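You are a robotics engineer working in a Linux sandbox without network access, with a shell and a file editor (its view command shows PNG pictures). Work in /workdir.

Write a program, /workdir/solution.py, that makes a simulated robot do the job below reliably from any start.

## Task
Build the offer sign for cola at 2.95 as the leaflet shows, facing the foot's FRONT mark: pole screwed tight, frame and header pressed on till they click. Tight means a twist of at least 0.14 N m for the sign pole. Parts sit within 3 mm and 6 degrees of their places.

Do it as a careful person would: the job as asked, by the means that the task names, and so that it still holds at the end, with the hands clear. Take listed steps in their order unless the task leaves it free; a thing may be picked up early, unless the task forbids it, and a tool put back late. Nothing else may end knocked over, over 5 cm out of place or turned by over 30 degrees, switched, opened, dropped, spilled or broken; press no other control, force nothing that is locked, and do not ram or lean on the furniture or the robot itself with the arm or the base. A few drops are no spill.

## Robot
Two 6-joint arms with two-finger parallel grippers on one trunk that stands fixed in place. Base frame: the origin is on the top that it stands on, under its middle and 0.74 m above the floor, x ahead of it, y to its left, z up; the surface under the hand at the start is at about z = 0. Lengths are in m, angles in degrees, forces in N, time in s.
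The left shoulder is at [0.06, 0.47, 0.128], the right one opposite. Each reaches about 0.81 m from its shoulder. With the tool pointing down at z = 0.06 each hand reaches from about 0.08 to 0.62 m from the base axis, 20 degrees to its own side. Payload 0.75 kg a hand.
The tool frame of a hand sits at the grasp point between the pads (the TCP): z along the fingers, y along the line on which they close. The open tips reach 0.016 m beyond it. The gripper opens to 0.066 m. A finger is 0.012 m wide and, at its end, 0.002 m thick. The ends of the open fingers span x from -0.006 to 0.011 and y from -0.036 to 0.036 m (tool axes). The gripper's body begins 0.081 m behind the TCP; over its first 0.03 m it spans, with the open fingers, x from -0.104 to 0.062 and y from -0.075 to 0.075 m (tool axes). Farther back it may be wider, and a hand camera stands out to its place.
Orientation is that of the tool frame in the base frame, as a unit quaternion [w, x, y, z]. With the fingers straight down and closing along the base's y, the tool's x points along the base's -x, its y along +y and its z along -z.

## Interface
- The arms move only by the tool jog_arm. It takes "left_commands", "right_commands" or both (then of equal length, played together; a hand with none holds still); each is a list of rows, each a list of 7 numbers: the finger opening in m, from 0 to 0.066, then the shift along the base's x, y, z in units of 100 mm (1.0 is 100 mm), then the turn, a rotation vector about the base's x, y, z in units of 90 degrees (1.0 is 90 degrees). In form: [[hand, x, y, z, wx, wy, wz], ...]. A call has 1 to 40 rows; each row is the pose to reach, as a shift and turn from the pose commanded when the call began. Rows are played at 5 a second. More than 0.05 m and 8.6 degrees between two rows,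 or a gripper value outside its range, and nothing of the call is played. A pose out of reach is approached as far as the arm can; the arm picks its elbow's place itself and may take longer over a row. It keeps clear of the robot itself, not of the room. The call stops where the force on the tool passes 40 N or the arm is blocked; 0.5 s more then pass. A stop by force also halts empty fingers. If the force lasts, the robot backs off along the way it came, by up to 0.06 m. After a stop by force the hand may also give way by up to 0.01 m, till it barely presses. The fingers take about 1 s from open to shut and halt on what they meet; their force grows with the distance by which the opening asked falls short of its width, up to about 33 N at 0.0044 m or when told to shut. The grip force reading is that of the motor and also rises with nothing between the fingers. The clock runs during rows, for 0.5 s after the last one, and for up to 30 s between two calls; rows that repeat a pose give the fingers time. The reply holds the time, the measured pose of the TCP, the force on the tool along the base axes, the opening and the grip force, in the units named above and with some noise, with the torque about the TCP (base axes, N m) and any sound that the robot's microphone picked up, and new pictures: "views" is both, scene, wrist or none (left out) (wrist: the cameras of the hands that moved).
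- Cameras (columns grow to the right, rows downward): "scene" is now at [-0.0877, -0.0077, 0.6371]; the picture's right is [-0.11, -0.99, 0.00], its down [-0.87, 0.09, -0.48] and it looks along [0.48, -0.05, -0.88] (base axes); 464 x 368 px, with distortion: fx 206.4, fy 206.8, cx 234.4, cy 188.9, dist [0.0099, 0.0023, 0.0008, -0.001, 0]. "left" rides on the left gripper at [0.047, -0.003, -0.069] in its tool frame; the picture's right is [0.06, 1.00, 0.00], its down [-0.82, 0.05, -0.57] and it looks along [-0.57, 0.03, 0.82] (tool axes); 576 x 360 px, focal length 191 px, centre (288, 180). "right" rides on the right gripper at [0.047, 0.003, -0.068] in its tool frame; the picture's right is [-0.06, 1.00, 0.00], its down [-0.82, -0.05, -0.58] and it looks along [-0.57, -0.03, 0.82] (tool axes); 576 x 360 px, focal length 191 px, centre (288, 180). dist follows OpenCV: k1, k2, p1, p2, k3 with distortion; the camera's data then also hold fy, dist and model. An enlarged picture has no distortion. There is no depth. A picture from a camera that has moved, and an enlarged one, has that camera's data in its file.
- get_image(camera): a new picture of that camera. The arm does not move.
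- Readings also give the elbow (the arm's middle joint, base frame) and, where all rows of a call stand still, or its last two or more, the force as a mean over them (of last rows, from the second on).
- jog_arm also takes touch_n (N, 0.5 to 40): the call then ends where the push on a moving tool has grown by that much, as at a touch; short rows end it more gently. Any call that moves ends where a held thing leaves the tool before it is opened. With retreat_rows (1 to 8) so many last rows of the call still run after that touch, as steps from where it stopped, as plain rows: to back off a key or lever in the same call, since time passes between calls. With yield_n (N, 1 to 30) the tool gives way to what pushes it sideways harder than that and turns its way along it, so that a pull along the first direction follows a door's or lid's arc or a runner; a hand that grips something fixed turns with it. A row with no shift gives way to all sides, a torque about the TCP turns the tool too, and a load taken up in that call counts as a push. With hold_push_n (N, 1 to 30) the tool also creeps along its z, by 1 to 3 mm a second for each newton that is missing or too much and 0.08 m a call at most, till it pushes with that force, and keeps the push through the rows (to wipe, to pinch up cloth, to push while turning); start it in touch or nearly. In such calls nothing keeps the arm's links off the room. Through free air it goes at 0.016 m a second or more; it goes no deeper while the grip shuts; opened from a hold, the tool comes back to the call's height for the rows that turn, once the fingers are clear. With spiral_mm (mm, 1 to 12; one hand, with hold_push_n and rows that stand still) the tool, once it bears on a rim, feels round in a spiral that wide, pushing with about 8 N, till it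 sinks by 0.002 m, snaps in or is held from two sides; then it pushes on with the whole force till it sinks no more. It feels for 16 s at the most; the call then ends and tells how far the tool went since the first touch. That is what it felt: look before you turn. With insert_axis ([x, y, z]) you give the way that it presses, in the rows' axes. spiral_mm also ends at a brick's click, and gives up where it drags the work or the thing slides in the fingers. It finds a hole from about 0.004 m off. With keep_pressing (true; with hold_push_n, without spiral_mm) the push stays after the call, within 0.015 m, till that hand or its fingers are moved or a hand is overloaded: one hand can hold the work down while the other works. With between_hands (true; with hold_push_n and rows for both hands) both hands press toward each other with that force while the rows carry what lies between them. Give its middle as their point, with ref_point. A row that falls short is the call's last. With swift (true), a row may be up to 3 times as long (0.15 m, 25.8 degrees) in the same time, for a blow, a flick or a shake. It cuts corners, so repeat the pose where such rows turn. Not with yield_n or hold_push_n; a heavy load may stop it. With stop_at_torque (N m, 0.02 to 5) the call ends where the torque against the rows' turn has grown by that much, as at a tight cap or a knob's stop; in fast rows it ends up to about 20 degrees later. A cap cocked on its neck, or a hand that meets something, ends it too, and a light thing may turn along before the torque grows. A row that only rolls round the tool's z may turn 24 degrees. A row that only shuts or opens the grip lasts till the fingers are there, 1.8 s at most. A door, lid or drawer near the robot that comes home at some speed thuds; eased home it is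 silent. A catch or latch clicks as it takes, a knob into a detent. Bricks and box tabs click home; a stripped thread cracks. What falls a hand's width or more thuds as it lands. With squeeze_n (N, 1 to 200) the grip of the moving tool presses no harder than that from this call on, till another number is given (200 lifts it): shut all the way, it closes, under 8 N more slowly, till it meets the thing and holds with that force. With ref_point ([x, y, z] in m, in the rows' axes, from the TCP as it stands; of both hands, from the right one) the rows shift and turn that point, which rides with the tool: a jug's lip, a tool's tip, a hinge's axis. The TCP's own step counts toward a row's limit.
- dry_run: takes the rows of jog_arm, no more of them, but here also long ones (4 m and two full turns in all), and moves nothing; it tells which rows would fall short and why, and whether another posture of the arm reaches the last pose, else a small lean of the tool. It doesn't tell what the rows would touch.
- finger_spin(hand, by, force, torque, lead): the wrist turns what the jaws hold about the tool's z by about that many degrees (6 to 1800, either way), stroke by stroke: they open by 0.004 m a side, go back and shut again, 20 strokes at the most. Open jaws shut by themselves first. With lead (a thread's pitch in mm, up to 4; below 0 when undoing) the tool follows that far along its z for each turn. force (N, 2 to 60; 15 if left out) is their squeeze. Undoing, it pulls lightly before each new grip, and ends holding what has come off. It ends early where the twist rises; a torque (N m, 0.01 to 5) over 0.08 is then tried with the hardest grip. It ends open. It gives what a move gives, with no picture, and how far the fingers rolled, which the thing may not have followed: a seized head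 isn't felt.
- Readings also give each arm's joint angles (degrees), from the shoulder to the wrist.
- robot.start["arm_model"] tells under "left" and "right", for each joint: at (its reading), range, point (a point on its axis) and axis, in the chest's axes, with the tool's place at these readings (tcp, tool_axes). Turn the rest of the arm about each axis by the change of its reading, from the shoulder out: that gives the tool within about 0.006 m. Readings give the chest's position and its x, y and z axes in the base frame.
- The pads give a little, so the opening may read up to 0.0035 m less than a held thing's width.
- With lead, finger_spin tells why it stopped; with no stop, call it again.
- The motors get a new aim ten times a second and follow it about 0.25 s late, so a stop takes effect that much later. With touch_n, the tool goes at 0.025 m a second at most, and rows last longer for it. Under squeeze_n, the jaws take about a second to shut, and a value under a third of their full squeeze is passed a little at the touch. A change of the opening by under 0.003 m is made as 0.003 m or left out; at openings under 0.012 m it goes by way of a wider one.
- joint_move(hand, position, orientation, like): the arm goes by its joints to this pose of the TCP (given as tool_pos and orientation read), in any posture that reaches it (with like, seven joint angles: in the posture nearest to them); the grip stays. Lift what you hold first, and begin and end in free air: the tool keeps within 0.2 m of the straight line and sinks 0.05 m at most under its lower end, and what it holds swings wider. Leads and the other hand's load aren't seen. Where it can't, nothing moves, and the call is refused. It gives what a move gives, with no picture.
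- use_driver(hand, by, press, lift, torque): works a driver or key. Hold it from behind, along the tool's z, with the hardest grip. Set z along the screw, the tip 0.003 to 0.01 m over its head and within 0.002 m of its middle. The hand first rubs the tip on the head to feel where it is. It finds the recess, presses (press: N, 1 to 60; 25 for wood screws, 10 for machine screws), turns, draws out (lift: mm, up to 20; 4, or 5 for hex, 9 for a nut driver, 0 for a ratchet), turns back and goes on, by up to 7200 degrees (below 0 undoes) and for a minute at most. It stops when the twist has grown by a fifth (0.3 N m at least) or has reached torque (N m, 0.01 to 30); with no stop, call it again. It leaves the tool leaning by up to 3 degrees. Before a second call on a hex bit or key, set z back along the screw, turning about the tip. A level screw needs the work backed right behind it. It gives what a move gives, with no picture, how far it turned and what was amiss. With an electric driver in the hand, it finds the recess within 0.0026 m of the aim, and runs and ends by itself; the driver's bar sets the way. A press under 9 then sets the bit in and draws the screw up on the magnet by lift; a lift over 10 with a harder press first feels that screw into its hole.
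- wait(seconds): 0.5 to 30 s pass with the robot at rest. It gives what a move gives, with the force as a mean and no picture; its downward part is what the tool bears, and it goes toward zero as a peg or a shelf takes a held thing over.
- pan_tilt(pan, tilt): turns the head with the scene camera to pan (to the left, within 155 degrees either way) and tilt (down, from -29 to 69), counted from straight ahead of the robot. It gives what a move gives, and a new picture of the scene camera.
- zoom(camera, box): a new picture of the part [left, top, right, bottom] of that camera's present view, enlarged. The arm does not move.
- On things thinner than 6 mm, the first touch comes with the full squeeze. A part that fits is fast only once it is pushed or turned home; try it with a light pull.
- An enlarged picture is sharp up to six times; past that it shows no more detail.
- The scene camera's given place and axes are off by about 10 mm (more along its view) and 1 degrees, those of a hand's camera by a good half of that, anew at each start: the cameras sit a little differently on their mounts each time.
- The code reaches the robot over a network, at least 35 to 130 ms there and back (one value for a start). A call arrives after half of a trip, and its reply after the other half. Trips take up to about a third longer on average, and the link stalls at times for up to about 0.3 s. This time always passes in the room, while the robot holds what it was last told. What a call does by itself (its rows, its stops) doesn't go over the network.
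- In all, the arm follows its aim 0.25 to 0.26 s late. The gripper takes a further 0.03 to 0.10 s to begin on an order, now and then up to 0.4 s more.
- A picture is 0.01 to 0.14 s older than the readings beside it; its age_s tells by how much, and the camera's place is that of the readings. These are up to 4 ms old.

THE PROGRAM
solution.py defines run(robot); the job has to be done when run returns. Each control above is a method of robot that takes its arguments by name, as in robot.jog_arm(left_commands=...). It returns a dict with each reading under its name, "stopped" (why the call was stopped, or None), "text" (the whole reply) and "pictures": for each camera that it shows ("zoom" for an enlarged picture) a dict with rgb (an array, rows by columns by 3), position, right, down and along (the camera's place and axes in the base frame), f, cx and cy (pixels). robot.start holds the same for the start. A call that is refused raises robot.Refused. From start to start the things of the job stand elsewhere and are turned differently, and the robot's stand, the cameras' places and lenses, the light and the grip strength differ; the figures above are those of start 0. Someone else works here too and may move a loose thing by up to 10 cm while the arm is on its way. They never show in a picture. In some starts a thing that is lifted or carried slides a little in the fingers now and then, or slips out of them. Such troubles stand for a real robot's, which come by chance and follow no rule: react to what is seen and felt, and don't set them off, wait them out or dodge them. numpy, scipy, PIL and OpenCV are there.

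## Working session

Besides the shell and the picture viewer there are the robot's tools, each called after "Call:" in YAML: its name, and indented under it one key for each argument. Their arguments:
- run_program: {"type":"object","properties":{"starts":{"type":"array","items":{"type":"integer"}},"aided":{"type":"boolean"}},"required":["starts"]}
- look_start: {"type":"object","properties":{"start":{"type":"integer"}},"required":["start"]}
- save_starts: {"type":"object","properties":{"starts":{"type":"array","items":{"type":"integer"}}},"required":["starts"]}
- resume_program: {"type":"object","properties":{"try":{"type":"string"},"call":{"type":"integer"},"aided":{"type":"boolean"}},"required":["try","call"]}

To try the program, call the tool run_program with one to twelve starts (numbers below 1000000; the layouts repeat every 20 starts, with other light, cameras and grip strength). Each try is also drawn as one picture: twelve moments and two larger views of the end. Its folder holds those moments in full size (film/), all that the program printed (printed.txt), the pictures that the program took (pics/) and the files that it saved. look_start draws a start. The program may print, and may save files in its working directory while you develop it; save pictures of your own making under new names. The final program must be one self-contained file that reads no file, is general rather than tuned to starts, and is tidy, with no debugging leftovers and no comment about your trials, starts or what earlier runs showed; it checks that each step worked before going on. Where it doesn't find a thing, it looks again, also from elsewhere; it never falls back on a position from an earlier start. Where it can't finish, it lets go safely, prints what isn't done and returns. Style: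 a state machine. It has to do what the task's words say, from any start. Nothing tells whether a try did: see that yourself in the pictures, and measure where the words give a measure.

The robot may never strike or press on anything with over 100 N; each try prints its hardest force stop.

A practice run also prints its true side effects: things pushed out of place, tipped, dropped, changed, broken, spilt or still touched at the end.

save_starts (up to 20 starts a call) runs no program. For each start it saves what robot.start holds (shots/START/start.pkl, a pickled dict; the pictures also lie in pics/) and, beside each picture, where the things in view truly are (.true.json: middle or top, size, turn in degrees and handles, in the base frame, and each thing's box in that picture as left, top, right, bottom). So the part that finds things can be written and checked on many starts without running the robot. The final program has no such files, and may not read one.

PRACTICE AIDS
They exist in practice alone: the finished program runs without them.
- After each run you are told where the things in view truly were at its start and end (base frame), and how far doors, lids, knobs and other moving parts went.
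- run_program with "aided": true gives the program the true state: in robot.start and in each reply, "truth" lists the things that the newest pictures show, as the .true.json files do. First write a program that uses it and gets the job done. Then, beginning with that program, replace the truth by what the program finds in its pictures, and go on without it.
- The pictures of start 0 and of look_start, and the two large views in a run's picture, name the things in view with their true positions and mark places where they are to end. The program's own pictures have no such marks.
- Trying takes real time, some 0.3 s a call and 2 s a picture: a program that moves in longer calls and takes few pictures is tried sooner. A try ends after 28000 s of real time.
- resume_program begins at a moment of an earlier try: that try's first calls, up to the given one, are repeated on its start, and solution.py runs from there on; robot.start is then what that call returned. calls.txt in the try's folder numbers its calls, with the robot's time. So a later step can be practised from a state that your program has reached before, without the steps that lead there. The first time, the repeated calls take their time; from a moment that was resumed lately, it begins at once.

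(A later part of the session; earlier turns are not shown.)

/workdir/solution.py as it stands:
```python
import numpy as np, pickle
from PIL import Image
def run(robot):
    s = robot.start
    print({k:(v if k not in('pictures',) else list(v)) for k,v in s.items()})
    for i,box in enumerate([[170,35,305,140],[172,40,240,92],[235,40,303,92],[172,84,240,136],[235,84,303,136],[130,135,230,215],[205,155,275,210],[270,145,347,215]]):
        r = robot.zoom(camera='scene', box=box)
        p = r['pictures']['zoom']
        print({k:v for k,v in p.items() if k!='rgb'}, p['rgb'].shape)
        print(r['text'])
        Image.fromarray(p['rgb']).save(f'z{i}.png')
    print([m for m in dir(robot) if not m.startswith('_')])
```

```bash
cd /workdir; python3 -c "
import json,pickle
import numpy as np
from PIL import Image
W=Image.new('RGB',(464*4,368*3))
W2=Image.new('RGB',(464*4,368*2))
for s in range(20):
    d=pickle.load(open(f'shots/{s}/start.pkl','rb'))
    T=json.load(open(f'shots/{s}/pics/000_scene.true.json'))['things']
    print(s, 'L',d['left_tool_pos'],'R',d['right_tool_pos'],'cam',d['pictures']['scene']['position'],d['head pan, tilt'], d['chest position'], d['arm_model']['left']['point'][1], d['pictures']['scene']['f'], d['pictures']['left']['f'])
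    for t in T:
        if 'tile' in t['name'] and 'holder' not in t['name']: continue
        print('    ',t['name'],t['centre'],t['size'],t['yaw'],t['tilt'])
    im=Image.fromarray(d['pictures']['scene']['rgb'])
    if s<12: W.paste(im,((s%4)*464,(s//4)*368))
    else: W2.paste(im,((s%4)*464,((s-12)//4)*368))
W.save('pics/all1.png');W2.save('pics/all2.png')
"
```

```text
0 L [0.3965, 0.4689, 0.2529] R [0.3414, -0.3182, 0.2579] cam [-0.0877 -0.0077  0.6371] [-6.1, 61.1] [0.0, 0.0001, 0.128] [0.06, 0.47, 0.0] 206.4 191.1
     sign foot [0.262, -0.074, 0.016] [0.16, 0.1, 0.031] 81.0 0
     sign pole [0.2, 0.124, 0.013] [0.029, 0.029, 0.074] 146.0 95
     price frame [0.327, 0.174, 0.008] [0.204, 0.024, 0.085] -105.0 99
     sign header [0.423, 0.104, 0.008] [0.212, 0.016, 0.038] 91.0 90
     tile holder [0.244, -0.307, 0.011] [0.17, 0.15, 0.022] -126.0 0
     leaflet [0.615, -0.093, 0.133] [0.42, 0.193, 0.265] -96.0 0
1 L [0.3625, 0.2068, 0.2133] R [0.2734, -0.0923, 0.2129] cam [-0.0878  0.0086  0.6371] [6.8, 61.1] [0.0, 0.0, 0.1279] [0.06, 0.47, 0.0] 194.5 191.1
     sign foot [0.175, 0.051, 0.016] [0.16, 0.1, 0.031] 173.0 0
     sign pole [0.16, 0.184, 0.013] [0.029, 0.029, 0.074] 30.0 95
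     price frame [0.257, 0.246, 0.042] [0.204, 0.024, 0.085] -78.0 0
     sign header [0.369, 0.277, 0.019] [0.212, 0.016, 0.038] -84.0 0
     tile holder [0.198, -0.163, 0.011] [0.17, 0.15, 0.022] -69.0 0
     leaflet [0.527, -0.028, 0.133] [0.42, 0.193, 0.265] -84.0 0
2 L [0.3367, 0.1032, 0.2123] R [0.3401, -0.2412, 0.2141] cam [-0.0846 -0.0035  0.6397] [-2.7, 59.1] [0.0001, -0.0001, 0.1279] [0.06, 0.47, 0.0] 196.3 191.1
     sign foot [0.125, 0.043, 0.016] [0.16, 0.1, 0.031] 82.0 0
     sign pole [0.162, 0.198, 0.013] [0.029, 0.029, 0.074] 3.0 95
     price frame [0.246, 0.249, 0.042] [0.204, 0.024, 0.085] -97.0 0
     sign header [0.368, 0.247, 0.019] [0.212, 0.016, 0.038] -97.0 0
     tile holder [0.26, -0.264, 0.011] [0.17, 0.15, 0.022] -87.0 0
     leaflet [0.54, 0.053, 0.133] [0.42, 0.193, 0.265] -91.0 0
3 L [0.3965, 0.4695, 0.2789] R [0.2939, -0.3558, 0.2845] cam [-8.610e-02  2.000e-04  6.381e-01] [0.1, 60.2] [-0.0, -0.0002, 0.128] [0.06, 0.47, 0.0] 217.0 191.1
     sign foot [0.263, -0.104, 0.016] [0.16, 0.1, 0.031] -92.0 0
     sign pole [0.118, -0.047, 0.013] [0.029, 0.029, 0.074] 48.0 95
     price frame [0.275, 0.15, 0.042] [0.204, 0.024, 0.085] -90.0 0
     sign header [0.407, 0.133, 0.008] [0.212, 0.016, 0.038] -100.0 90
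     tile holder [0.338, -0.33, 0.011] [0.17, 0.15, 0.022] -66.0 0
     leaflet [0.595, -0.153, 0.133] [0.42, 0.193, 0.265] -90.0 0
4 L [0.3342, 0.1129, 0.2601] R [0.3079, -0.1731, 0.2854] cam [-0.0836  0.0118  0.6415] [8.8, 57.7] [-0.0001, -0.0, 0.1278] [0.06, 0.47, 0.0] 195.1 191.1
     sign foot [0.222, 0.062, 0.016] [0.16, 0.1, 0.031] -104.0 0
     sign pole [0.189, 0.22, 0.013] [0.029, 0.029, 0.074] -60.0 95
     price frame [0.302, 0.277, 0.042] [0.204, 0.024, 0.085] -84.0 0
     sign header [0.384, 0.297, 0.019] [0.212, 0.016, 0.038] -73.0 0
     leaflet [0.567, 0.152, 0.133] [0.42, 0.193, 0.265] -97.0 0
     tile holder [0.225, -0.225, 0.011] [0.17, 0.15, 0.022] -66.0 0
5 L [0.3281, 0.1279, 0.2121] R [0.3824, -0.2372, 0.2123] cam [-0.0795  0.0186  0.6473] [13.0, 53.5] [0.0, 0.0, 0.1279] [0.06, 0.47, 0.0] 215.0 191.1
     sign foot [0.357, 0.014, 0.016] [0.16, 0.1, 0.031] -72.0 0
     sign pole [0.371, 0.165, 0.013] [0.029, 0.029, 0.074] -76.0 95
     price frame [0.251, 0.253, 0.042] [0.204, 0.024, 0.085] -85.0 0
     sign header [0.374, 0.347, 0.019] [0.212, 0.016, 0.038] -74.0 0
     tile holder [0.353, -0.225, 0.011] [0.17, 0.15, 0.022] -89.0 0
     leaflet [0.666, -0.049, 0.133] [0.42, 0.193, 0.265] -98.0 0
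6 L [0.3963, 0.4707, 0.2506] R [0.2675, -0.3915, 0.2564] cam [-0.0927 -0.0036  0.6326] [-3.1, 64.8] [0.0, -0.0001, 0.1279] [0.06, 0.47, 0.0] 203.1 191.1
     sign foot [0.19, -0.124, 0.016] [0.16, 0.1, 0.031] -175.0 0
     sign pole [0.165, 0.037, 0.013] [0.029, 0.029, 0.074] -152.0 95
     price frame [0.358, 0.174, 0.042] [0.204, 0.024, 0.085] -82.0 0
     sign header [0.481, 0.058, 0.008] [0.212, 0.016, 0.038] 73.0 90
     tile holder [0.274, -0.359, 0.011] [0.17, 0.15, 0.022] -111.0 0
7 L [0.3447, 0.0735, 0.2114] R [0.3995, -0.307, 0.255] cam [-0.0763 -0.0027  0.6487] [-1.9, 52.6] [-0.0, -0.0001, 0.128] [0.06, 0.47, 0.0] 227.6 191.1
     sign foot [0.322, -0.061, 0.016] [0.16, 0.1, 0.031] 36.0 0
     sign pole [0.203, 0.084, 0.013] [0.029, 0.029, 0.074] -136.0 95
     price frame [0.325, 0.2, 0.042] [0.204, 0.024, 0.085] -90.0 0
     sign header [0.418, 0.182, 0.008] [0.212, 0.016, 0.038] -67.0 90
     tile holder [0.393, -0.277, 0.011] [0.17, 0.15, 0.022] -110.0 0
     leaflet [0.654, -0.041, 0.133] [0.42, 0.193, 0.265] -91.0 0
8 L [0.3951, 0.4709, 0.2031] R [0.3438, -0.4312, 0.3257] cam [-0.084  -0.0129  0.6413] [-9.7, 57.9] [-0.0001, -0.0001, 0.1279] [0.06, 0.47, 0.0] 186.9 191.1
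     sign foot [0.232, -0.095, 0.016] [0.16, 0.1, 0.031] 167.0 0
     sign pole [0.175, 0.049, 0.013] [0.029, 0.029, 0.074] -95.0 95
     price frame [0.325, 0.1, 0.042] [0.204, 0.024, 0.085] -90.0 0
     sign header [0.446, 0.075, 0.008] [0.212, 0.016, 0.038] 68.0 90
     tile holder [0.344, -0.373, 0.011] [0.17, 0.15, 0.022] -108.0 0
9 L [0.3283, 0.1273, 0.2124] R [0.3688, -0.1951, 0.2134] cam [-0.085   0.0187  0.6416] [14.0, 57.7] [-0.0, -0.0001, 0.1281] [0.06, 0.47, 0.0] 192.6 191.1
     sign foot [0.197, 0.038, 0.016] [0.16, 0.1, 0.031] -38.0 0
     sign pole [0.115, 0.242, 0.013] [0.029, 0.029, 0.074] 101.0 95
     price frame [0.313, 0.302, 0.042] [0.204, 0.024, 0.085] -92.0 0
     sign header [0.362, 0.243, 0.019] [0.212, 0.016, 0.038] -87.0 0
     leaflet [0.499, 0.119, 0.133] [0.42, 0.193, 0.265] -92.0 0
     tile holder [0.243, -0.222, 0.011] [0.17, 0.15, 0.022] -82.0 0
10 L [0.3956, 0.4693, 0.2414] R [0.3448, -0.372, 0.2472] cam [-9.860e-02 -4.000e-04  6.281e-01] [-0.4, 68.8] [-0.0002, 0.0, 0.1279] [0.06, 0.47, 0.0] 215.5 191.1
     sign foot [0.17, -0.027, 0.016] [0.16, 0.1, 0.031] 57.0 0
     sign pole [-0.017, 0.156, 0.013] [0.029, 0.029, 0.074] -170.0 94
     price frame [0.032, 0.2, 0.008] [0.204, 0.024, 0.085] -104.0 99
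     sign header [0.21, 0.282, 0.019] [0.212, 0.016, 0.038] -85.0 0
     tile holder [0.097, -0.274, 0.011] [0.17, 0.15, 0.022] -99.0 0
11 L [0.346, 0.0691, 0.2424] R [0.3056, -0.1777, 0.2731] cam [-0.0818  0.0041  0.6425] [3.0, 57.0] [0.0, -0.0001, 0.1281] [0.06, 0.47, 0.0] 207.6 191.1
     sign foot [0.322, -0.021, 0.016] [0.16, 0.1, 0.031] -115.0 0
     sign pole [0.286, 0.137, 0.013] [0.029, 0.029, 0.074] 125.0 95
     price frame [0.269, 0.279, 0.008] [0.204, 0.024, 0.085] 98.0 99
     sign header [0.424, 0.214, 0.019] [0.212, 0.016, 0.038] -83.0 0
     tile holder [0.328, -0.282, 0.011] [0.17, 0.15, 0.022] -98.0 0
     leaflet [0.604, -0.091, 0.133] [0.42, 0.193, 0.265] -90.0 0
12 L [0.2881, 0.0085, 0.2117] R [0.3126, -0.2782, 0.3298] cam [-0.099   0.007   0.6281] [6.5, 68.8] [-0.0001, 0.0001, 0.1279] [0.06, 0.47, 0.0] 208.0 191.1
     sign foot [0.181, -0.011, 0.016] [0.16, 0.1, 0.031] -36.0 0
     sign pole [0.035, 0.12, 0.013] [0.029, 0.029, 0.074] 129.0 95
     price frame [0.241, 0.212, 0.008] [0.204, 0.024, 0.085] 102.0 99
     sign header [0.339, 0.235, 0.019] [0.212, 0.016, 0.038] -92.0 0
     leaflet [0.496, -0.012, 0.133] [0.42, 0.193, 0.265] -97.0 0
     tile holder [0.121, -0.245, 0.011] [0.17, 0.15, 0.022] -101.0 0
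13 L [0.342, 0.0848, 0.2125] R [0.3106, -0.1678, 0.2535] cam [-0.0965  0.0027  0.6297] [2.4, 67.3] [-0.0, 0.0001, 0.128] [0.06, 0.47, 0.0] 214.7 191.1
     sign foot [0.263, 0.002, 0.016] [0.16, 0.1, 0.031] -63.0 0
     sign pole [0.139, 0.091, 0.037] [0.029, 0.029, 0.074] -94.0 0
     price frame [0.207, 0.282, 0.042] [0.204, 0.024, 0.085] -67.0 0
     sign header [0.34, 0.227, 0.019] [0.212, 0.016, 0.038] -114.0 0
     tile holder [0.285, -0.244, 0.011] [0.17, 0.15, 0.022] -122.0 0
     leaflet [0.574, -0.053, 0.133] [0.42, 0.193, 0.265] -101.0 0
14 L [0.315, 0.1593, 0.2473] R [0.3164, -0.1556, 0.213] cam [-0.0917  0.0214  0.6361] [17.3, 61.9] [0.0002, 0.0001, 0.128] [0.06, 0.47, 0.0] 183.1 191.1
     sign foot [0.215, 0.029, 0.016] [0.16, 0.1, 0.031] -169.0 0
     sign pole [0.239, 0.198, 0.013] [0.029, 0.029, 0.074] -96.0 95
     price frame [0.241, 0.368, 0.008] [0.204, 0.024, 0.085] -113.0 99
     sign header [0.358, 0.271, 0.019] [0.212, 0.016, 0.038] -84.0 0
     tile holder [0.22, -0.214, 0.011] [0.17, 0.15, 0.022] -102.0 0
     leaflet [0.498, 0.02, 0.133] [0.42, 0.193, 0.265] -89.0 0
15 L [0.3154, 0.1591, 0.2415] R [0.3265, -0.1308, 0.2126] cam [-0.0897  0.0107  0.6356] [8.6, 62.2] [0.0002, -0.0001, 0.1281] [0.06, 0.47, 0.0] 236.8 191.1
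     sign foot [0.213, 0.031, 0.016] [0.16, 0.1, 0.031] 69.0 0
     sign pole [0.152, 0.188, 0.013] [0.029, 0.029, 0.074] 1.0 95
     price frame [0.253, 0.337, 0.042] [0.204, 0.024, 0.085] -102.0 0
     sign header [0.363, 0.298, 0.008] [0.212, 0.016, 0.038] 70.0 90
     tile holder [0.281, -0.195, 0.011] [0.17, 0.15, 0.022] -59.0 0
     leaflet [0.55, -0.048, 0.133] [0.42, 0.193, 0.265] -81.0 0
16 L [0.3304, 0.1224, 0.2129] R [0.3225, -0.1409, 0.213] cam [-0.0886  0.0036  0.636 ] [2.8, 61.9] [0.0001, -0.0001, 0.1281] [0.06, 0.47, 0.0] 191.2 191.1
     sign foot [0.192, 0.052, 0.016] [0.16, 0.1, 0.031] 172.0 0
     sign pole [0.146, 0.218, 0.037] [0.029, 0.029, 0.074] -110.0 0
     price frame [0.281, 0.244, 0.008] [0.204, 0.024, 0.085] -103.0 99
     sign header [0.399, 0.277, 0.008] [0.212, 0.016, 0.038] 82.0 90
     tile holder [0.19, -0.189, 0.011] [0.17, 0.15, 0.022] -105.0 0
     leaflet [0.582, 0.145, 0.133] [0.42, 0.193, 0.265] -93.0 0
17 L [0.3964, 0.4708, 0.2747] R [0.3748, -0.3922, 0.2797] cam [-0.0782 -0.0098  0.6472] [-6.8, 53.6] [-0.0, 0.0, 0.1279] [0.06, 0.47, 0.0] 242.3 191.1
     sign foot [0.264, -0.149, 0.016] [0.16, 0.1, 0.031] -12.0 0
     sign pole [0.189, 0.077, 0.013] [0.029, 0.029, 0.074] -111.0 95
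     price frame [0.288, 0.179, 0.042] [0.204, 0.024, 0.085] -104.0 0
     sign header [0.399, 0.081, 0.019] [0.212, 0.016, 0.038] -80.0 0
     tile holder [0.296, -0.359, 0.011] [0.17, 0.15, 0.022] -113.0 0
18 L [0.3299, 0.2557, 0.2703] R [0.3462, -0.0676, 0.241] cam [-0.1027  0.0221  0.6281] [21.1, 68.8] [0.0001, -0.0002, 0.128] [0.06, 0.47, 0.0] 193.7 191.1
     sign foot [0.159, 0.061, 0.016] [0.16, 0.1, 0.031] -104.0 0
     sign pole [0.079, 0.208, 0.013] [0.029, 0.029, 0.074] 4.0 95
     price frame [0.214, 0.342, 0.042] [0.204, 0.024, 0.085] -86.0 0
     sign header [0.293, 0.189, 0.019] [0.212, 0.016, 0.038] -86.0 0
     leaflet [0.532, -0.06, 0.133] [0.42, 0.193, 0.265] -91.0 0
     tile holder [0.222, -0.144, 0.011] [0.17, 0.15, 0.022] -96.0 0
19 L [0.3461, 0.0636, 0.2119] R [0.2882, -0.205, 0.3025] cam [-0.0922  0.0074  0.6331] [6.2, 64.3] [0.0, -0.0001, 0.1282] [0.06, 0.47, 0.0] 206.1 191.1
     sign foot [0.314, -0.011, 0.016] [0.16, 0.1, 0.031] 15.0 0
     sign pole [0.11, 0.105, 0.013] [0.029, 0.029, 0.074] -52.0 94
     price frame [0.156, 0.231, 0.008] [0.204, 0.024, 0.085] -87.0 99
     sign header [0.374, 0.184, 0.008] [0.212, 0.016, 0.038] 87.0 90
     leaflet [0.59, 0.077, 0.133] [0.42, 0.193, 0.265] -94.0 0
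     tile holder [0.36, -0.258, 0.011] [0.17, 0.15, 0.022] -87.0 0
```

View /workdir/pics/all1.png

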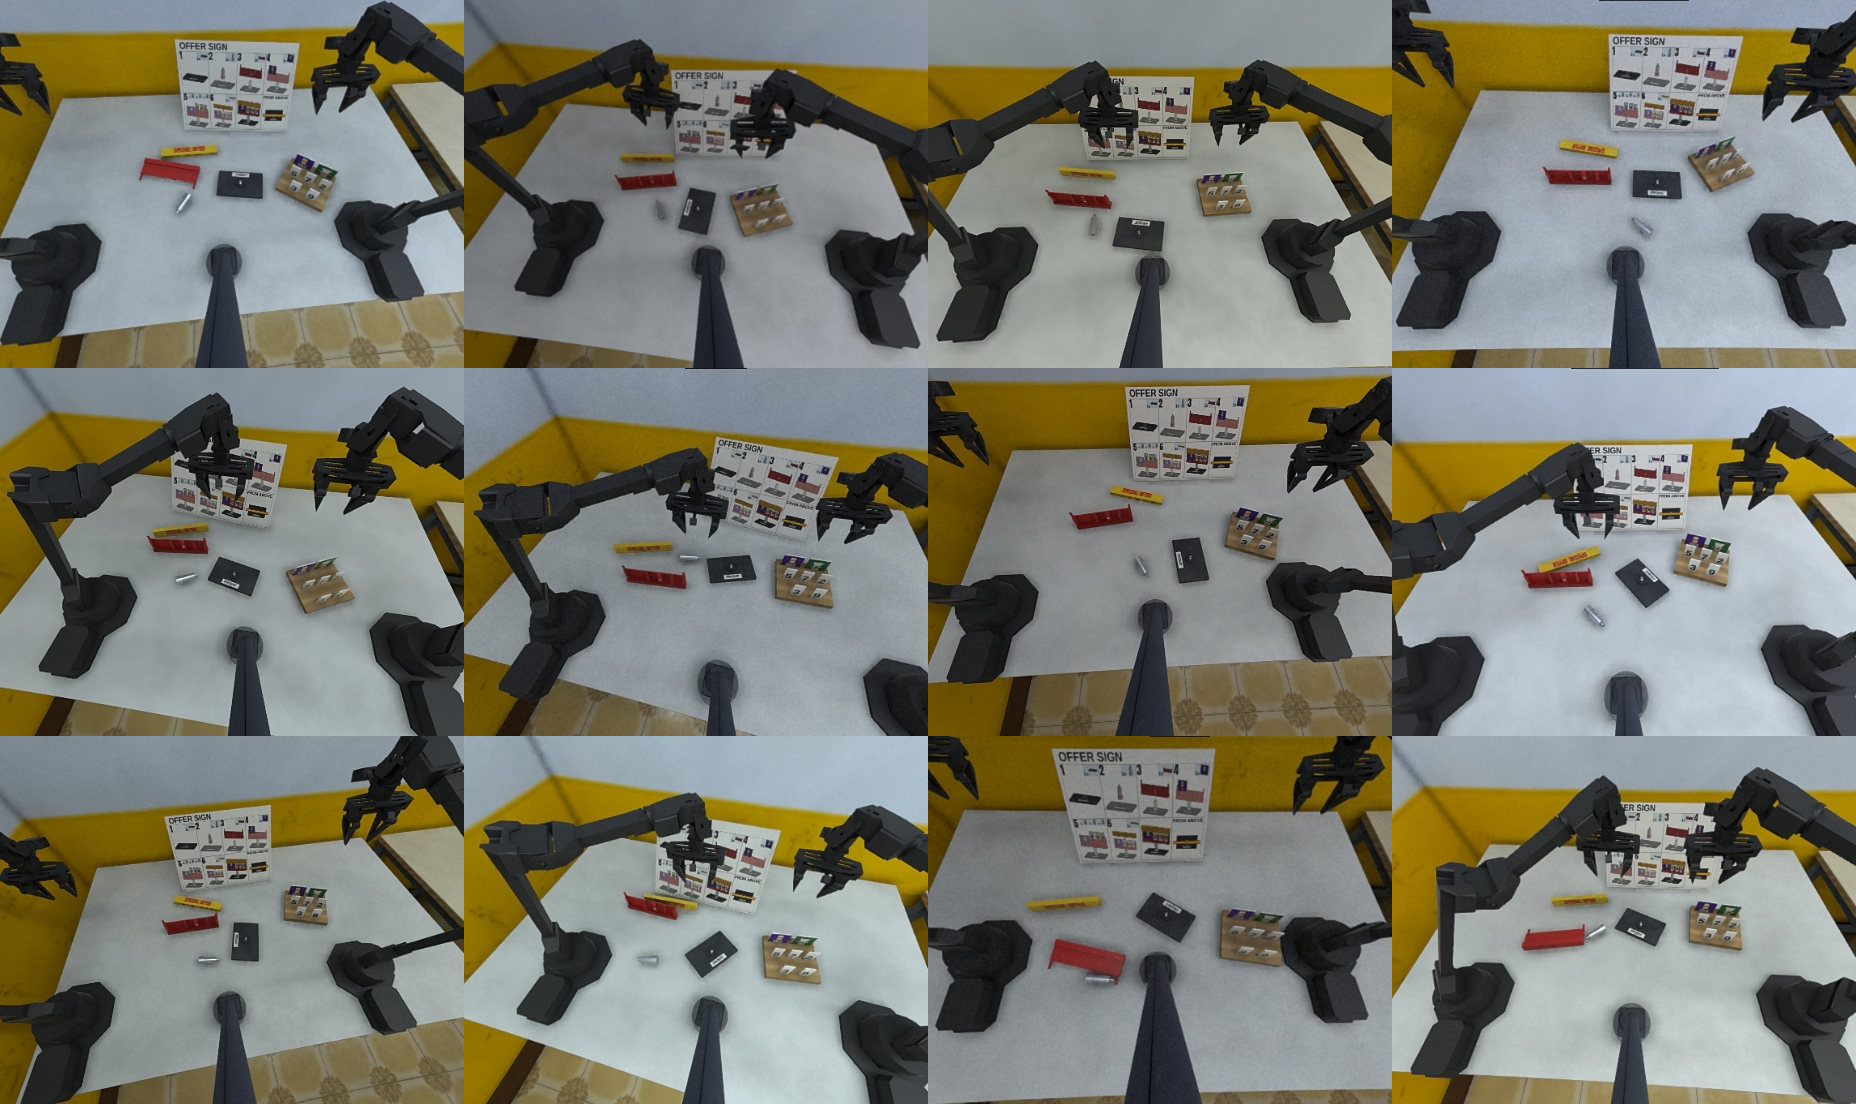

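View /workdir/pics/all2.png

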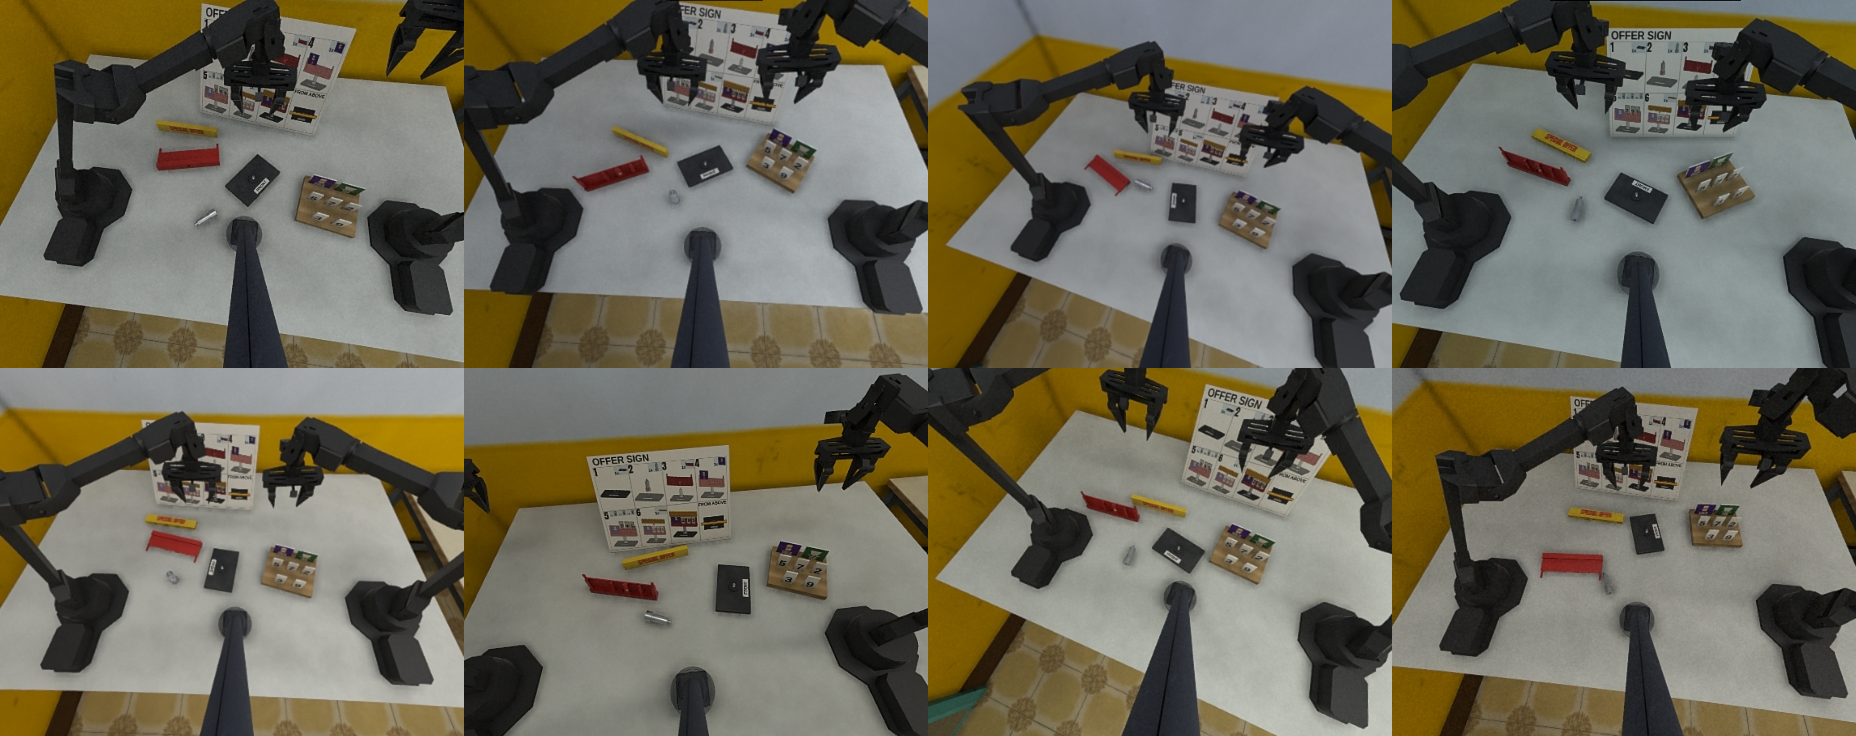

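```bash
cd /workdir; python3 -c "
import json,pickle
import numpy as np
for s in range(20):
    T={t['name']:t for t in json.load(open(f'shots/{s}/pics/000_scene.true.json'))['things']}
    h=T['tile holder'];a=np.radians(h['yaw']);R=np.array([[np.cos(a),np.sin(a)],[-np.sin(a),np.cos(a)]])
    print(s,' '.join(f\"{n.split()[-2]}:{np.round(R@(np.array(t['centre'][:2])-h['centre'][:2])*1000).astype(int)},{t['yaw']-h['yaw']:.0f}\" for n,t in sorted(T.items()) if n.endswith('tile')))
"
mkdir -p dev; cat > dev/base.py <<'EOF'
import numpy as np, pickle, time, sys, os
from scipy.spatial.transform import Rotation as Rot
np.set_printoptions(precision=4, suppress=True, linewidth=200)
def q2R(q): return Rot.from_quat([q[1],q[2],q[3],q[0]]).as_matrix()
def rv(R): return Rot.from_matrix(R).as_rotvec()
def Rv(v): return Rot.from_rotvec(v).as_matrix()
def Rz(d): return Rv([0,0,np.radians(d)])
def Ry(d): return Rv([0,np.radians(d),0])
def Rx(d): return Rv([np.radians(d),0,0])
DOWN=np.diag([-1.,1,-1])
class Bot:
    def __init__(s,robot):
        s.r=robot; s.last=robot.start; s.log=[]; s.grip={'left':0.066,'right':0.066}; s.n=0
        s.truth={t['name']:t for t in robot.start.get('truth',[])}
    def call(s,name,**k):
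        t0=time.time()
        r=getattr(s.r,name)(**k); s.n+=1
        if 'left_tool_pos' in r or 'right_tool_pos' in r: s.last={**s.last,**r}
        for t in r.get('truth',[]): s.truth[t['name']]=t
        s.log.append((name,k,r,dict(s.last,pictures=None),time.time()-t0))
        return r
    def save(s):
        pickle.dump((s.r.start,s.log),open('log.pkl','wb'))
    def pose(s,h): return np.array(s.last[h+'_tool_pos']),q2R(s.last[h+'_orientation'])
    def shift(s,h,d,w=(0,0,0),step=0.04,astep=7,hold=0,**k):
        d=np.array(d,float);w=np.array(w,float)
        n=int(max(1,np.ceil(np.linalg.norm(d)/step),np.ceil(np.degrees(np.linalg.norm(w))/astep)))
        rows=[[s.grip[h],*(d*i/n*10),*(w*i/n/(np.pi/2))] for i in range(1,n+1)]
        rows+= [rows[-1]]*hold
        return s.call('jog_arm',**{h+'_commands':[[float(x) for x in r] for r in rows]},**k)
    def goto(s,h,p,R,it=1,**k):
        for _ in range(it):
            p0,R0=s.pose(h)
            r=s.shift(h,np.array(p)-p0,rv(R@R0.T),**k)
        p0,R0=s.pose(h)
        print('goto',h,'err',(p0-p)*1000,np.degrees(rv(R0@R.T)),r['stopped'],'t',r['t'],'real %.1f'%s.log[-1][-1])
        return r
    def zoom_at(s,cam,P,half,pic=None):
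        if pic is None: pic=s.call('get_image',camera=cam)['pictures'][cam]
        d=np.array(P)-pic['position']; z=d@pic['along']
        u=pic['cx']+pic['f']*(d@pic['right'])/z; v=pic['cy']+pic['f']*(d@pic['down'])/z
        H,W=pic['rgb'].shape[:2]
        hw=max(pic['f']*half/z,W/12); hh=hw*H/W
        u=np.clip(u,hw,W-hw);v=np.clip(v,hh,H-hh)
        return s.call('zoom',camera=cam,box=[float(u-hw),float(v-hh),float(u+hw),float(v+hh)])['pictures']['zoom']
CAM={'left':np.array([0.047,-0.003,-0.069]),'right':np.array([0.047,0.003,-0.068])}
LOOK=np.array([-0.57,0,0.82])
def view_pose(h,P,R,dist,dirn=LOOK):
    return np.array(P)-R@(CAM[h]+np.array(dirn)/np.linalg.norm(dirn)*dist)
EOF
cat > dev/e1.py <<'EOF'
def run(robot):
    b=Bot(robot)
    try:
        T=b.truth
        h='left'
        c=np.array(T['price frame']['centre']); yaw=T['price frame']['yaw']+90
        b.goto('right',[0.3,-0.3,0.25],DOWN)
        for R,dist,dirn in [(Rz(yaw)@DOWN,0.16,LOOK),(Rz(yaw)@Ry(25)@DOWN,0.2,[-0.42,0,0.9]),(Rz(yaw)@Ry(-30)@DOWN,0.17,[-0.4,0,0.9])]:
            P=c+[0,0,0.02]
            r=b.goto(h,view_pose(h,P,R,dist,dirn),R,it=2,views='wrist')
            print(r['text'])
            pic=r['pictures'][h]
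            for dy in (0.07,0,-0.07):
                b.zoom_at(h,P+Rz(yaw)@[0,dy,0],0.045,pic); print('zoom real',b.log[-1][-1])
    finally: b.save()
EOF
cat dev/base.py dev/e1.py > solution.py
```

```text
0 cola:[-40  55],0 five:[-52   0],0 nine:[ 31 -54],0 seven:[0 0],0 three:[-29 -56],0 two:[52  1],0 tea:[40 55],0
1 cola:[-40  55],0 five:[-52   1],0 nine:[ 29 -55],0 seven:[0 0],0 three:[-31 -55],0 two:[52  1],0 tea:[40 55],0
2 cola:[-40  55],0 five:[-52   1],0 nine:[ 30 -55],0 seven:[0 0],0 three:[-30 -55],0 two:[52  0],0 tea:[40 55],0
3 cola:[-40  56],0 five:[-52   1],0 nine:[ 29 -55],0 seven:[0 0],0 three:[-31 -54],0 two:[51  0],0 tea:[40 56],0
4 cola:[-40  54],0 five:[-52  -1],0 nine:[ 30 -55],0 seven:[0 0],0 three:[-29 -56],0 two:[52  0],0 tea:[40 55],0
5 cola:[-40  55],0 five:[-52   0],0 nine:[ 30 -56],0 seven:[0 0],0 three:[-30 -55],0 two:[52  0],0 tea:[40 54],0
6 cola:[-40  54],0 five:[-51   0],0 nine:[ 31 -55],0 seven:[0 0],0 three:[-30 -55],0 two:[53  0],0 tea:[40 55],0
7 cola:[-39  56],0 five:[-53   1],0 nine:[ 30 -55],0 seven:[0 0],0 three:[-30 -55],0 two:[52  0],0 tea:[41 55],0
8 cola:[-39  56],0 five:[-52   1],0 nine:[ 30 -54],0 seven:[0 0],0 three:[-30 -54],0 two:[52  0],0 tea:[41 55],0
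9 cola:[-40  55],0 five:[-52   0],0 nine:[ 30 -55],0 seven:[0 0],0 three:[-30 -55],0 two:[51  0],0 tea:[40 55],0
10 cola:[-39  56],0 five:[-52   1],0 nine:[ 30 -55],0 seven:[0 0],0 three:[-30 -54],0 two:[53  0],0 tea:[41 55],0
11 cola:[-40  55],0 five:[-52   0],0 nine:[ 30 -55],0 seven:[0 0],0 three:[-31 -56],0 two:[52 -1],0 tea:[40 54],0
12 cola:[-40  55],0 five:[-52   0],0 nine:[ 31 -54],0 seven:[0 0],0 three:[-29 -55],0 two:[52  1],0 tea:[39 55],0
13 cola:[-40  55],0 five:[-52   0],0 nine:[ 29 -55],0 seven:[0 0],0 three:[-30 -54],0 two:[52  0],0 tea:[40 55],0
14 cola:[-40  55],0 five:[-52   0],0 nine:[ 29 -55],0 seven:[0 0],0 three:[-30 -54],0 two:[52  0],0 tea:[40 54],0
15 cola:[-39  55],0 five:[-52   0],0 nine:[ 30 -55],0 seven:[0 0],0 three:[-31 -55],0 two:[52 -1],0 tea:[40 55],0
16 cola:[-39  55],0 five:[-53  -1],0 nine:[ 29 -55],0 seven:[0 0],0 three:[-31 -55],0 two:[52 -1],0 tea:[40 54],0
17 cola:[-41  55],0 five:[-52   0],0 nine:[ 30 -55],0 seven:[0 0],0 three:[-30 -55],0 two:[52  0],0 tea:[40 55],0
18 cola:[-40  55],0 five:[-52   0],0 nine:[ 30 -55],0 seven:[0 0],0 three:[-29 -55],0 two:[52 -1],0 tea:[41 55],0
19 cola:[-39  55],0 five:[-52   0],0 nine:[ 30 -56],0 seven:[0 0],0 three:[-30 -56],0 two:[52 -1],0 tea:[41 54],0
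```

Call:
run_program:
  starts: [2]
  aided: true

```text
start 2: the program ran to its end; ended at 9 s after 16 calls; force stops 0; side effects: none; picture: runs/003_start2/film.png
truly, at the start (base frame, m): sign foot middle [0.125, 0.043, 0.016], turned 82.0 degrees; cola tile middle [0.313, -0.221, 0.043], turned -87.0 degrees; number two tile middle [0.263, -0.316, 0.043], turned -87.0 degrees; number nine tile middle [0.207, -0.297, 0.043], turned -87.0 degrees; number five tile middle [0.258, -0.212, 0.043], turned -87.0 degrees; sign pole middle [0.162, 0.198, 0.013], turned 3.0 degrees; price frame middle [0.246, 0.249, 0.042], turned -97.0 degrees; sign header middle [0.368, 0.247, 0.019], turned -97.0 degrees; tea tile middle [0.317, -0.301, 0.043], turned -87.0 degrees; number seven tile middle [0.26, -0.264, 0.043], turned -87.0 degrees; tile holder middle [0.26, -0.264, 0.011], turned -87.0 degrees; number three tile middle [0.204, -0.237, 0.043], turned -87.0 degrees; leaflet middle [0.54, 0.053, 0.133], turned -91.0 degrees
truly, at the end (base frame, m): sign foot middle [0.125, 0.043, 0.016], turned 82.0 degrees; cola tile middle [0.313, -0.221, 0.043], turned -87.0 degrees; number two tile middle [0.263, -0.316, 0.043], turned -87.0 degrees; number nine tile middle [0.207, -0.297, 0.043], turned -87.0 degrees; number five tile middle [0.258, -0.212, 0.043], turned -87.0 degrees; sign pole middle [0.162, 0.198, 0.013], turned 3.0 degrees; price frame middle [0.246, 0.249, 0.042], turned -97.0 degrees; sign header middle [0.368, 0.247, 0.019], turned -97.0 degrees; tea tile middle [0.317, -0.301, 0.043], turned -87.0 degrees; number seven tile middle [0.26, -0.264, 0.043], turned -87.0 degrees; number three tile middle [0.204, -0.237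, 0.043], turned -87.0 degrees; tile holder middle [0.26, -0.264, 0.011], turned -87.0 degrees; leaflet middle [0.54, 0.053, 0.133], turned -91.0 degrees
 [0.3034, -0.2977, 0.2506]
right_orientation: [0.001, -0.001, 1.0, -0.001]
right_force: [3.3, 2.5, 1.1]
right_torque: [0.03, -0.09, -0.04]
right_width: 0.0659
right_finger_force: 0.0
right_joint angles: [35.3, -11.5, 0.0, 98.4, -0.1, 93.1, 35.2]
right_elbow: [0.0591, -0.471, 0.4339]
left joints allow a turn about the tool's z of: [220.0, -120.0]
chest position: [0.0001, -0.0001, 0.1279]
chest axes: [[1.0, 0.0, 0.0], [0.0, 1.0, 0.0], [0.0, 0.0, 1.0]]
head pan, tilt: [-2.7, 59.1]
zoom real 0.41771864891052246
zoom real 0.37519145011901855
zoom real 0.35735082626342773
goto left err [-0.0427 -0.9474  0.8983] [ 0.1858  0.3326 -0.1991] None t 5.9 real 1.1
t: 5.9
left_tool_pos: [0.2596, 0.2494, 0.1805]
left_orientation: [-0.219, 0.061, 0.974, 0.015]
left_force: [-2.5, 3.2, -1.8]
left_torque: [-0.06, -0.13, 0.02]
left_width: 0.0659
left_finger_force: 0.0
left_joint angles: [39.2, 2.8, 0.0, 99.5, 13.2, 99.5, 31.6]
left_elbow: [0.117, 0.423, 0.425]
right_tool_pos: [0.3031, -0.298, 0.2505]
right_orientation: [0.001, -0.001, 1.0, -0.001]
right_force: [2.2, 2.6, 0.6]
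right_torque: [0.05, -0.11, -0.01]
right_width: 0.0659
right_finger_force: 0.0
right_joint angles: [35.3, -11.6, 0.0, 98.4, -0.1, 93.1, 35.2]
right_elbow: [0.0591, -0.471, 0.4339]
left joints allow a turn about the tool's z of: [200.0, -140.0]
chest position: [0.0001, -0.0001, 0.1279]
chest axes: [[1.0, 0.0, 0.0], [0.0, 1.0, 0.0], [0.0, 0.0, 1.0]]
head pan, tilt: [-2.7, 59.1]
zoom real 0.34980082511901855
zoom real 0.40288615226745605
zoom real 0.6258063316345215
goto left err [ 0.6345 -0.0657  0.1422] [-0.1134 -0.1812 -0.1473] None t 9.0 real 1.0
t: 9.0
left_tool_pos: [0.1852, 0.2595, 0.1259]
left_orientation: [0.26, 0.06, 0.964, -0.017]
left_force: [1.3, -3.5, 0.5]
left_torque: [0.0, 0.03, 0.0]
left_width: 0.0659
left_finger_force: 0.1
left_joint angles: [82.6, -25.0, 0.0, 139.9, -33.7, 61.3, 91.1]
left_elbow: [0.0509, 0.542, 0.425]
right_tool_pos: [0.3028, -0.2986, 0.2502]
right_orientation: [0.0, -0.001, 1.0, -0.001]
right_force: [1.8, 2.1, 0.5]
right_torque: [0.07, -0.09, 0.02]
right_width: 0.0659
right_finger_force: 0.0
right_joint angles: [35.3, -11.6, 0.0, 98.5, -0.1, 93.2, 35.2]
right_elbow: [0.0581, -0.4711, 0.434]
left joints allow a turn about the tool's z of: [260.0, -80.0]
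chest position: [0.0001, -0.0001, 0.1279]
chest axes: [[1.0, 0.0, 0.0], [0.0, 1.0, 0.0], [0.0, 0.0, 1.0]]
head pan, tilt: [-2.7, 59.1]
zoom real 0.3978874683380127
zoom real 0.36528730392456055
zoom real 0.385098934173584
```

```bash
cd /workdir; cat > dev/mont.py <<'EOF'
import sys,glob
from PIL import Image, ImageDraw
def mont(files,out,cols=3,scale=1.0,gamma=1.0):
    ims=[Image.open(f).convert('RGB') for f in files]
    w=int(max(i.width for i in ims)*scale);h=int(max(i.height for i in ims)*scale)
    W=Image.new('RGB',(w*cols,h*((len(ims)+cols-1)//cols)))
    for k,(i,f) in enumerate(zip(ims,files)):
        i=i.resize((int(i.width*scale),int(i.height*scale)),Image.LANCZOS)
        if gamma!=1: i=i.point(lambda v:255*(v/255)**gamma)
        ImageDraw.Draw(i).text((3,3),f.split('/')[-1],fill=(0,255,0))
        W.paste(i,((k%cols)*w,(k//cols)*h))
    W.save(out)
if __name__=='__main__':
    a=sys.argv
    mont(a[4:],'/workdir/pics/m.png',int(a[1]),float(a[2]),float(a[3]))
EOF
ls runs/003_start2/pics/*.png | tr '\n' ' '; grep goto runs/003_start2/printed.txt; cat runs/003_start2/calls.txt | head -8; python3 dev/mont.py 3 1 0.8 $(ls runs/003_start2/pics/*zoom.png)
```

```text
runs/003_start2/pics/000_left.png runs/003_start2/pics/000_right.png runs/003_start2/pics/000_scene.png runs/003_start2/pics/002_left.png runs/003_start2/pics/003_left.png runs/003_start2/pics/004_zoom.png runs/003_start2/pics/005_zoom.png runs/003_start2/pics/006_zoom.png runs/003_start2/pics/007_left.png runs/003_start2/pics/009_left.png runs/003_start2/pics/010_zoom.png runs/003_start2/pics/011_zoom.png runs/003_start2/pics/012_zoom.png runs/003_start2/pics/013_left.png runs/003_start2/pics/014_left.png runs/003_start2/pics/015_zoom.png runs/003_start2/pics/016_zoom.png runs/003_start2/pics/017_zoom.png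 goto right err [4.3 2.8 0.9] [ 0.     -0.2292  0.1146] None t 1.0 real 0.7
goto left err [-1.0726  1.1207  1.6225] [-0.4646 -0.0864  0.0046] None t 3.5 real 0.8
goto left err [-0.0427 -0.9474  0.8983] [ 0.1858  0.3326 -0.1991] None t 5.9 real 1.1
goto left err [ 0.6345 -0.0657  0.1422] [-0.1134 -0.1812 -0.1473] None t 9.0 real 1.0
1 1.0 s jog_arm
2 2.7 s jog_arm
3 3.5 s jog_arm
4 3.6 s zoom
5 3.6 s zoom
6 3.7 s zoom
7 5.1 s jog_arm
8 5.9 s jog_arm
```

View /workdir/pics/m.png

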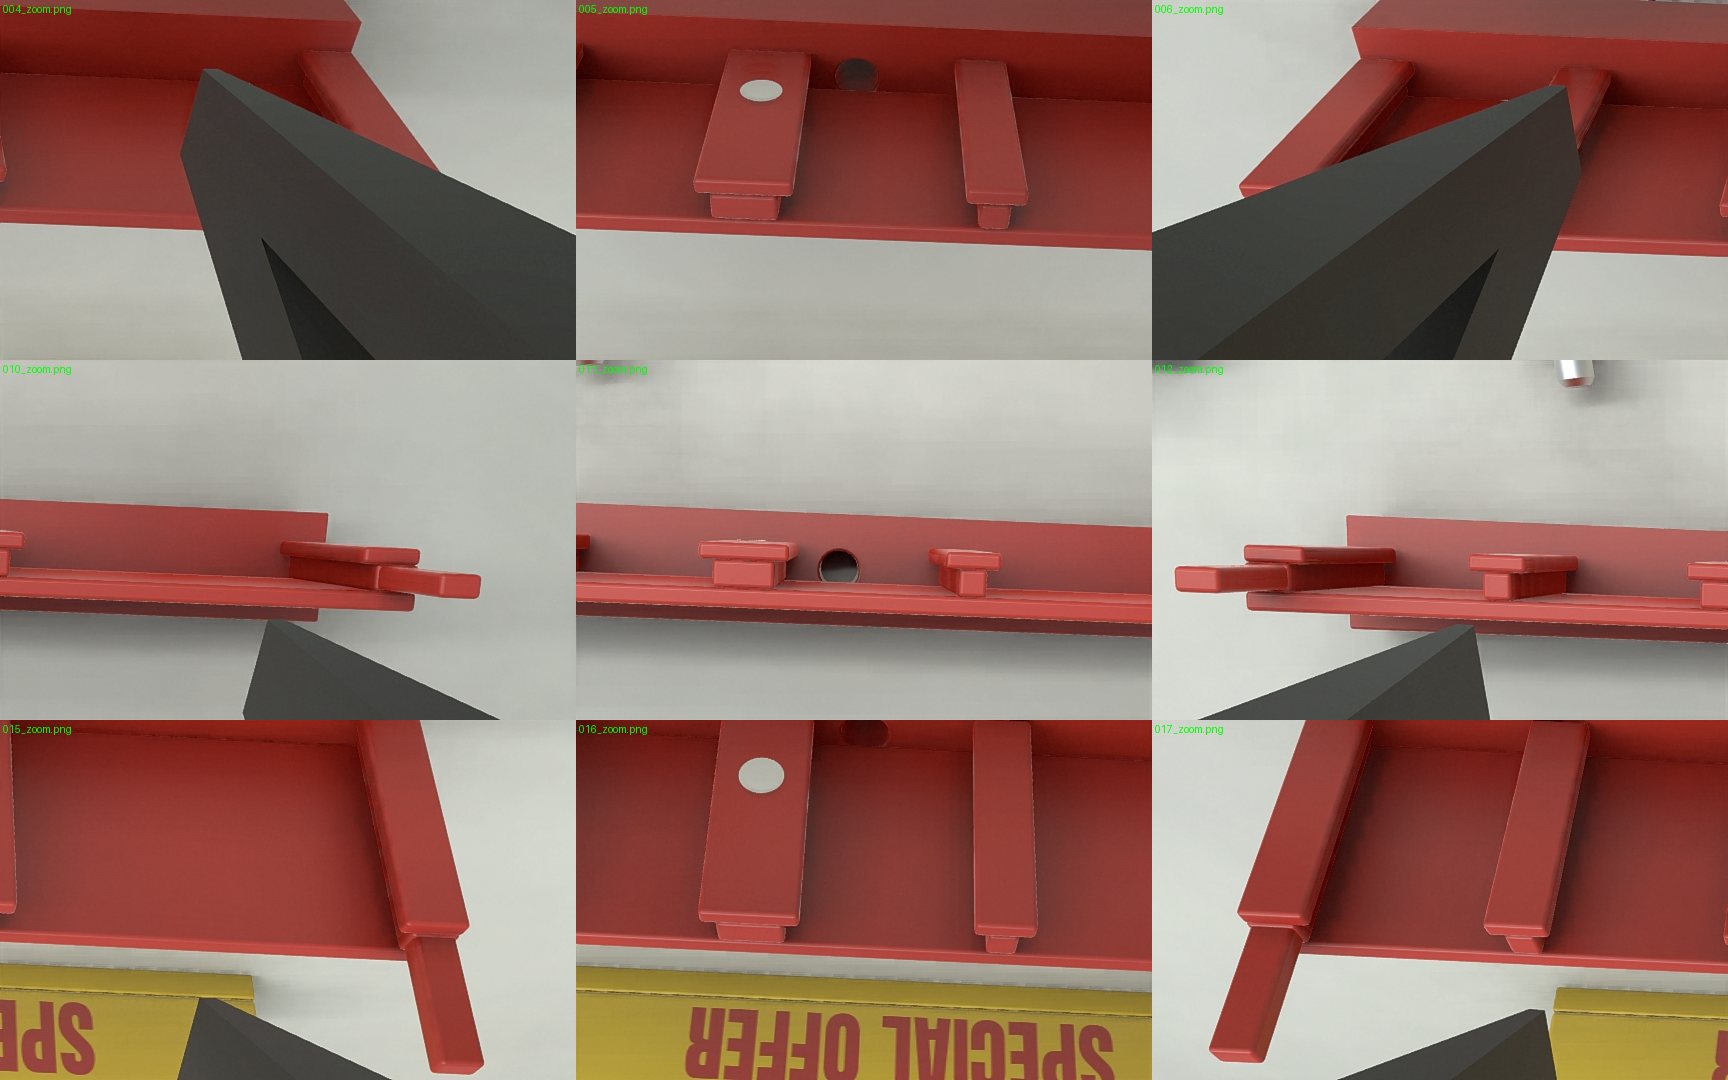

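```bash
cd /workdir; cat > dev/e2.py <<'EOF'
def run(robot):
    b=Bot(robot)
    try:
        T=b.truth
        h='left'
        c=np.array(T['sign header']['centre'])
        R=Ry(-45)@DOWN
        b.goto(h,[0.3,0.2,0.2],DOWN)
        r=b.goto(h,view_pose(h,c,R,0.17,[-0.2,0,0.9]),R,it=2,views='wrist')
        pic=r['pictures'][h]
        for dy in (0.08,0,-0.08): b.zoom_at(h,c+[-0.019,dy,0],0.045,pic)
        b.goto(h,[0.25,0.2,0.2],DOWN)
        c=np.array(T['sign pole']['centre'])
        R=Rz(-34)@DOWN
        r=b.goto(h,view_pose(h,c,R,0.13,[0,0,0.9]),R,it=2,views='wrist')
        b.zoom_at(h,c,0.07,r['pictures'][h])
        R=Rz(56)@DOWN
        r=b.goto(h,view_pose(h,c,R,0.13,[0,0,0.9]),R,it=2,views='wrist')
        b.zoom_at(h,c,0.05,r['pictures'][h])
        b.goto(h,[0.25,0.2,0.2],DOWN)
        R=Rz(-124+0)@DOWN
        b.goto(h,[0.25,0.3,0.25],DOWN)
        h='right'
        R=Rz(146)@Ry(-35)@DOWN
        b.goto(h,[0.3,-0.05,0.2],Rz(146)@DOWN)
        r=b.goto(h,view_pose(h,c,R,0.2,[-0.5,0,0.9]),R,it=2,views='wrist')
        b.zoom_at(h,c,0.05,r['pictures'][h])
        b.goto(h,[0.3,-0.05,0.2],Rz(146)@DOWN)
        c=np.array(T['sign foot']['centre'])
        R=Rz(80)@Ry(-35)@DOWN
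        r=b.goto(h,view_pose(h,c,R,0.2,[-0.5,0,0.9]),R,it=2,views='wrist')
        b.zoom_at(h,c,0.05,r['pictures'][h])
        b.zoom_at(h,c,0.11,r['pictures'][h])
        # fingers of the left seen by the right
        R=Rz(90)@Ry(-50)@DOWN
        P=np.array([0.28,0.08,0.22])
        b.goto('left',P,Rz(-90)@DOWN,it=2)
        r=b.goto(h,view_pose(h,P+[0,0,0.05],R,0.25,[-0.5,0,0.9]),R,it=2,views='both')
        b.zoom_at(h,P+[0,0,0.07],0.2,r['pictures'][h])
        b.zoom_at(h,P+[0,0,0.03],0.09,r['pictures'][h])
        b.goto('left',P,DOWN,it=2)
        b.zoom_at(h,P+[0,0,0.07],0.2,r['pictures'][h])
        b.zoom_at(h,P+[0,0,0.03],0.09,r['pictures'][h])
    finally: b.save()
EOF
cat dev/base.py dev/e2.py > solution.py
```

```text
(no output)
```

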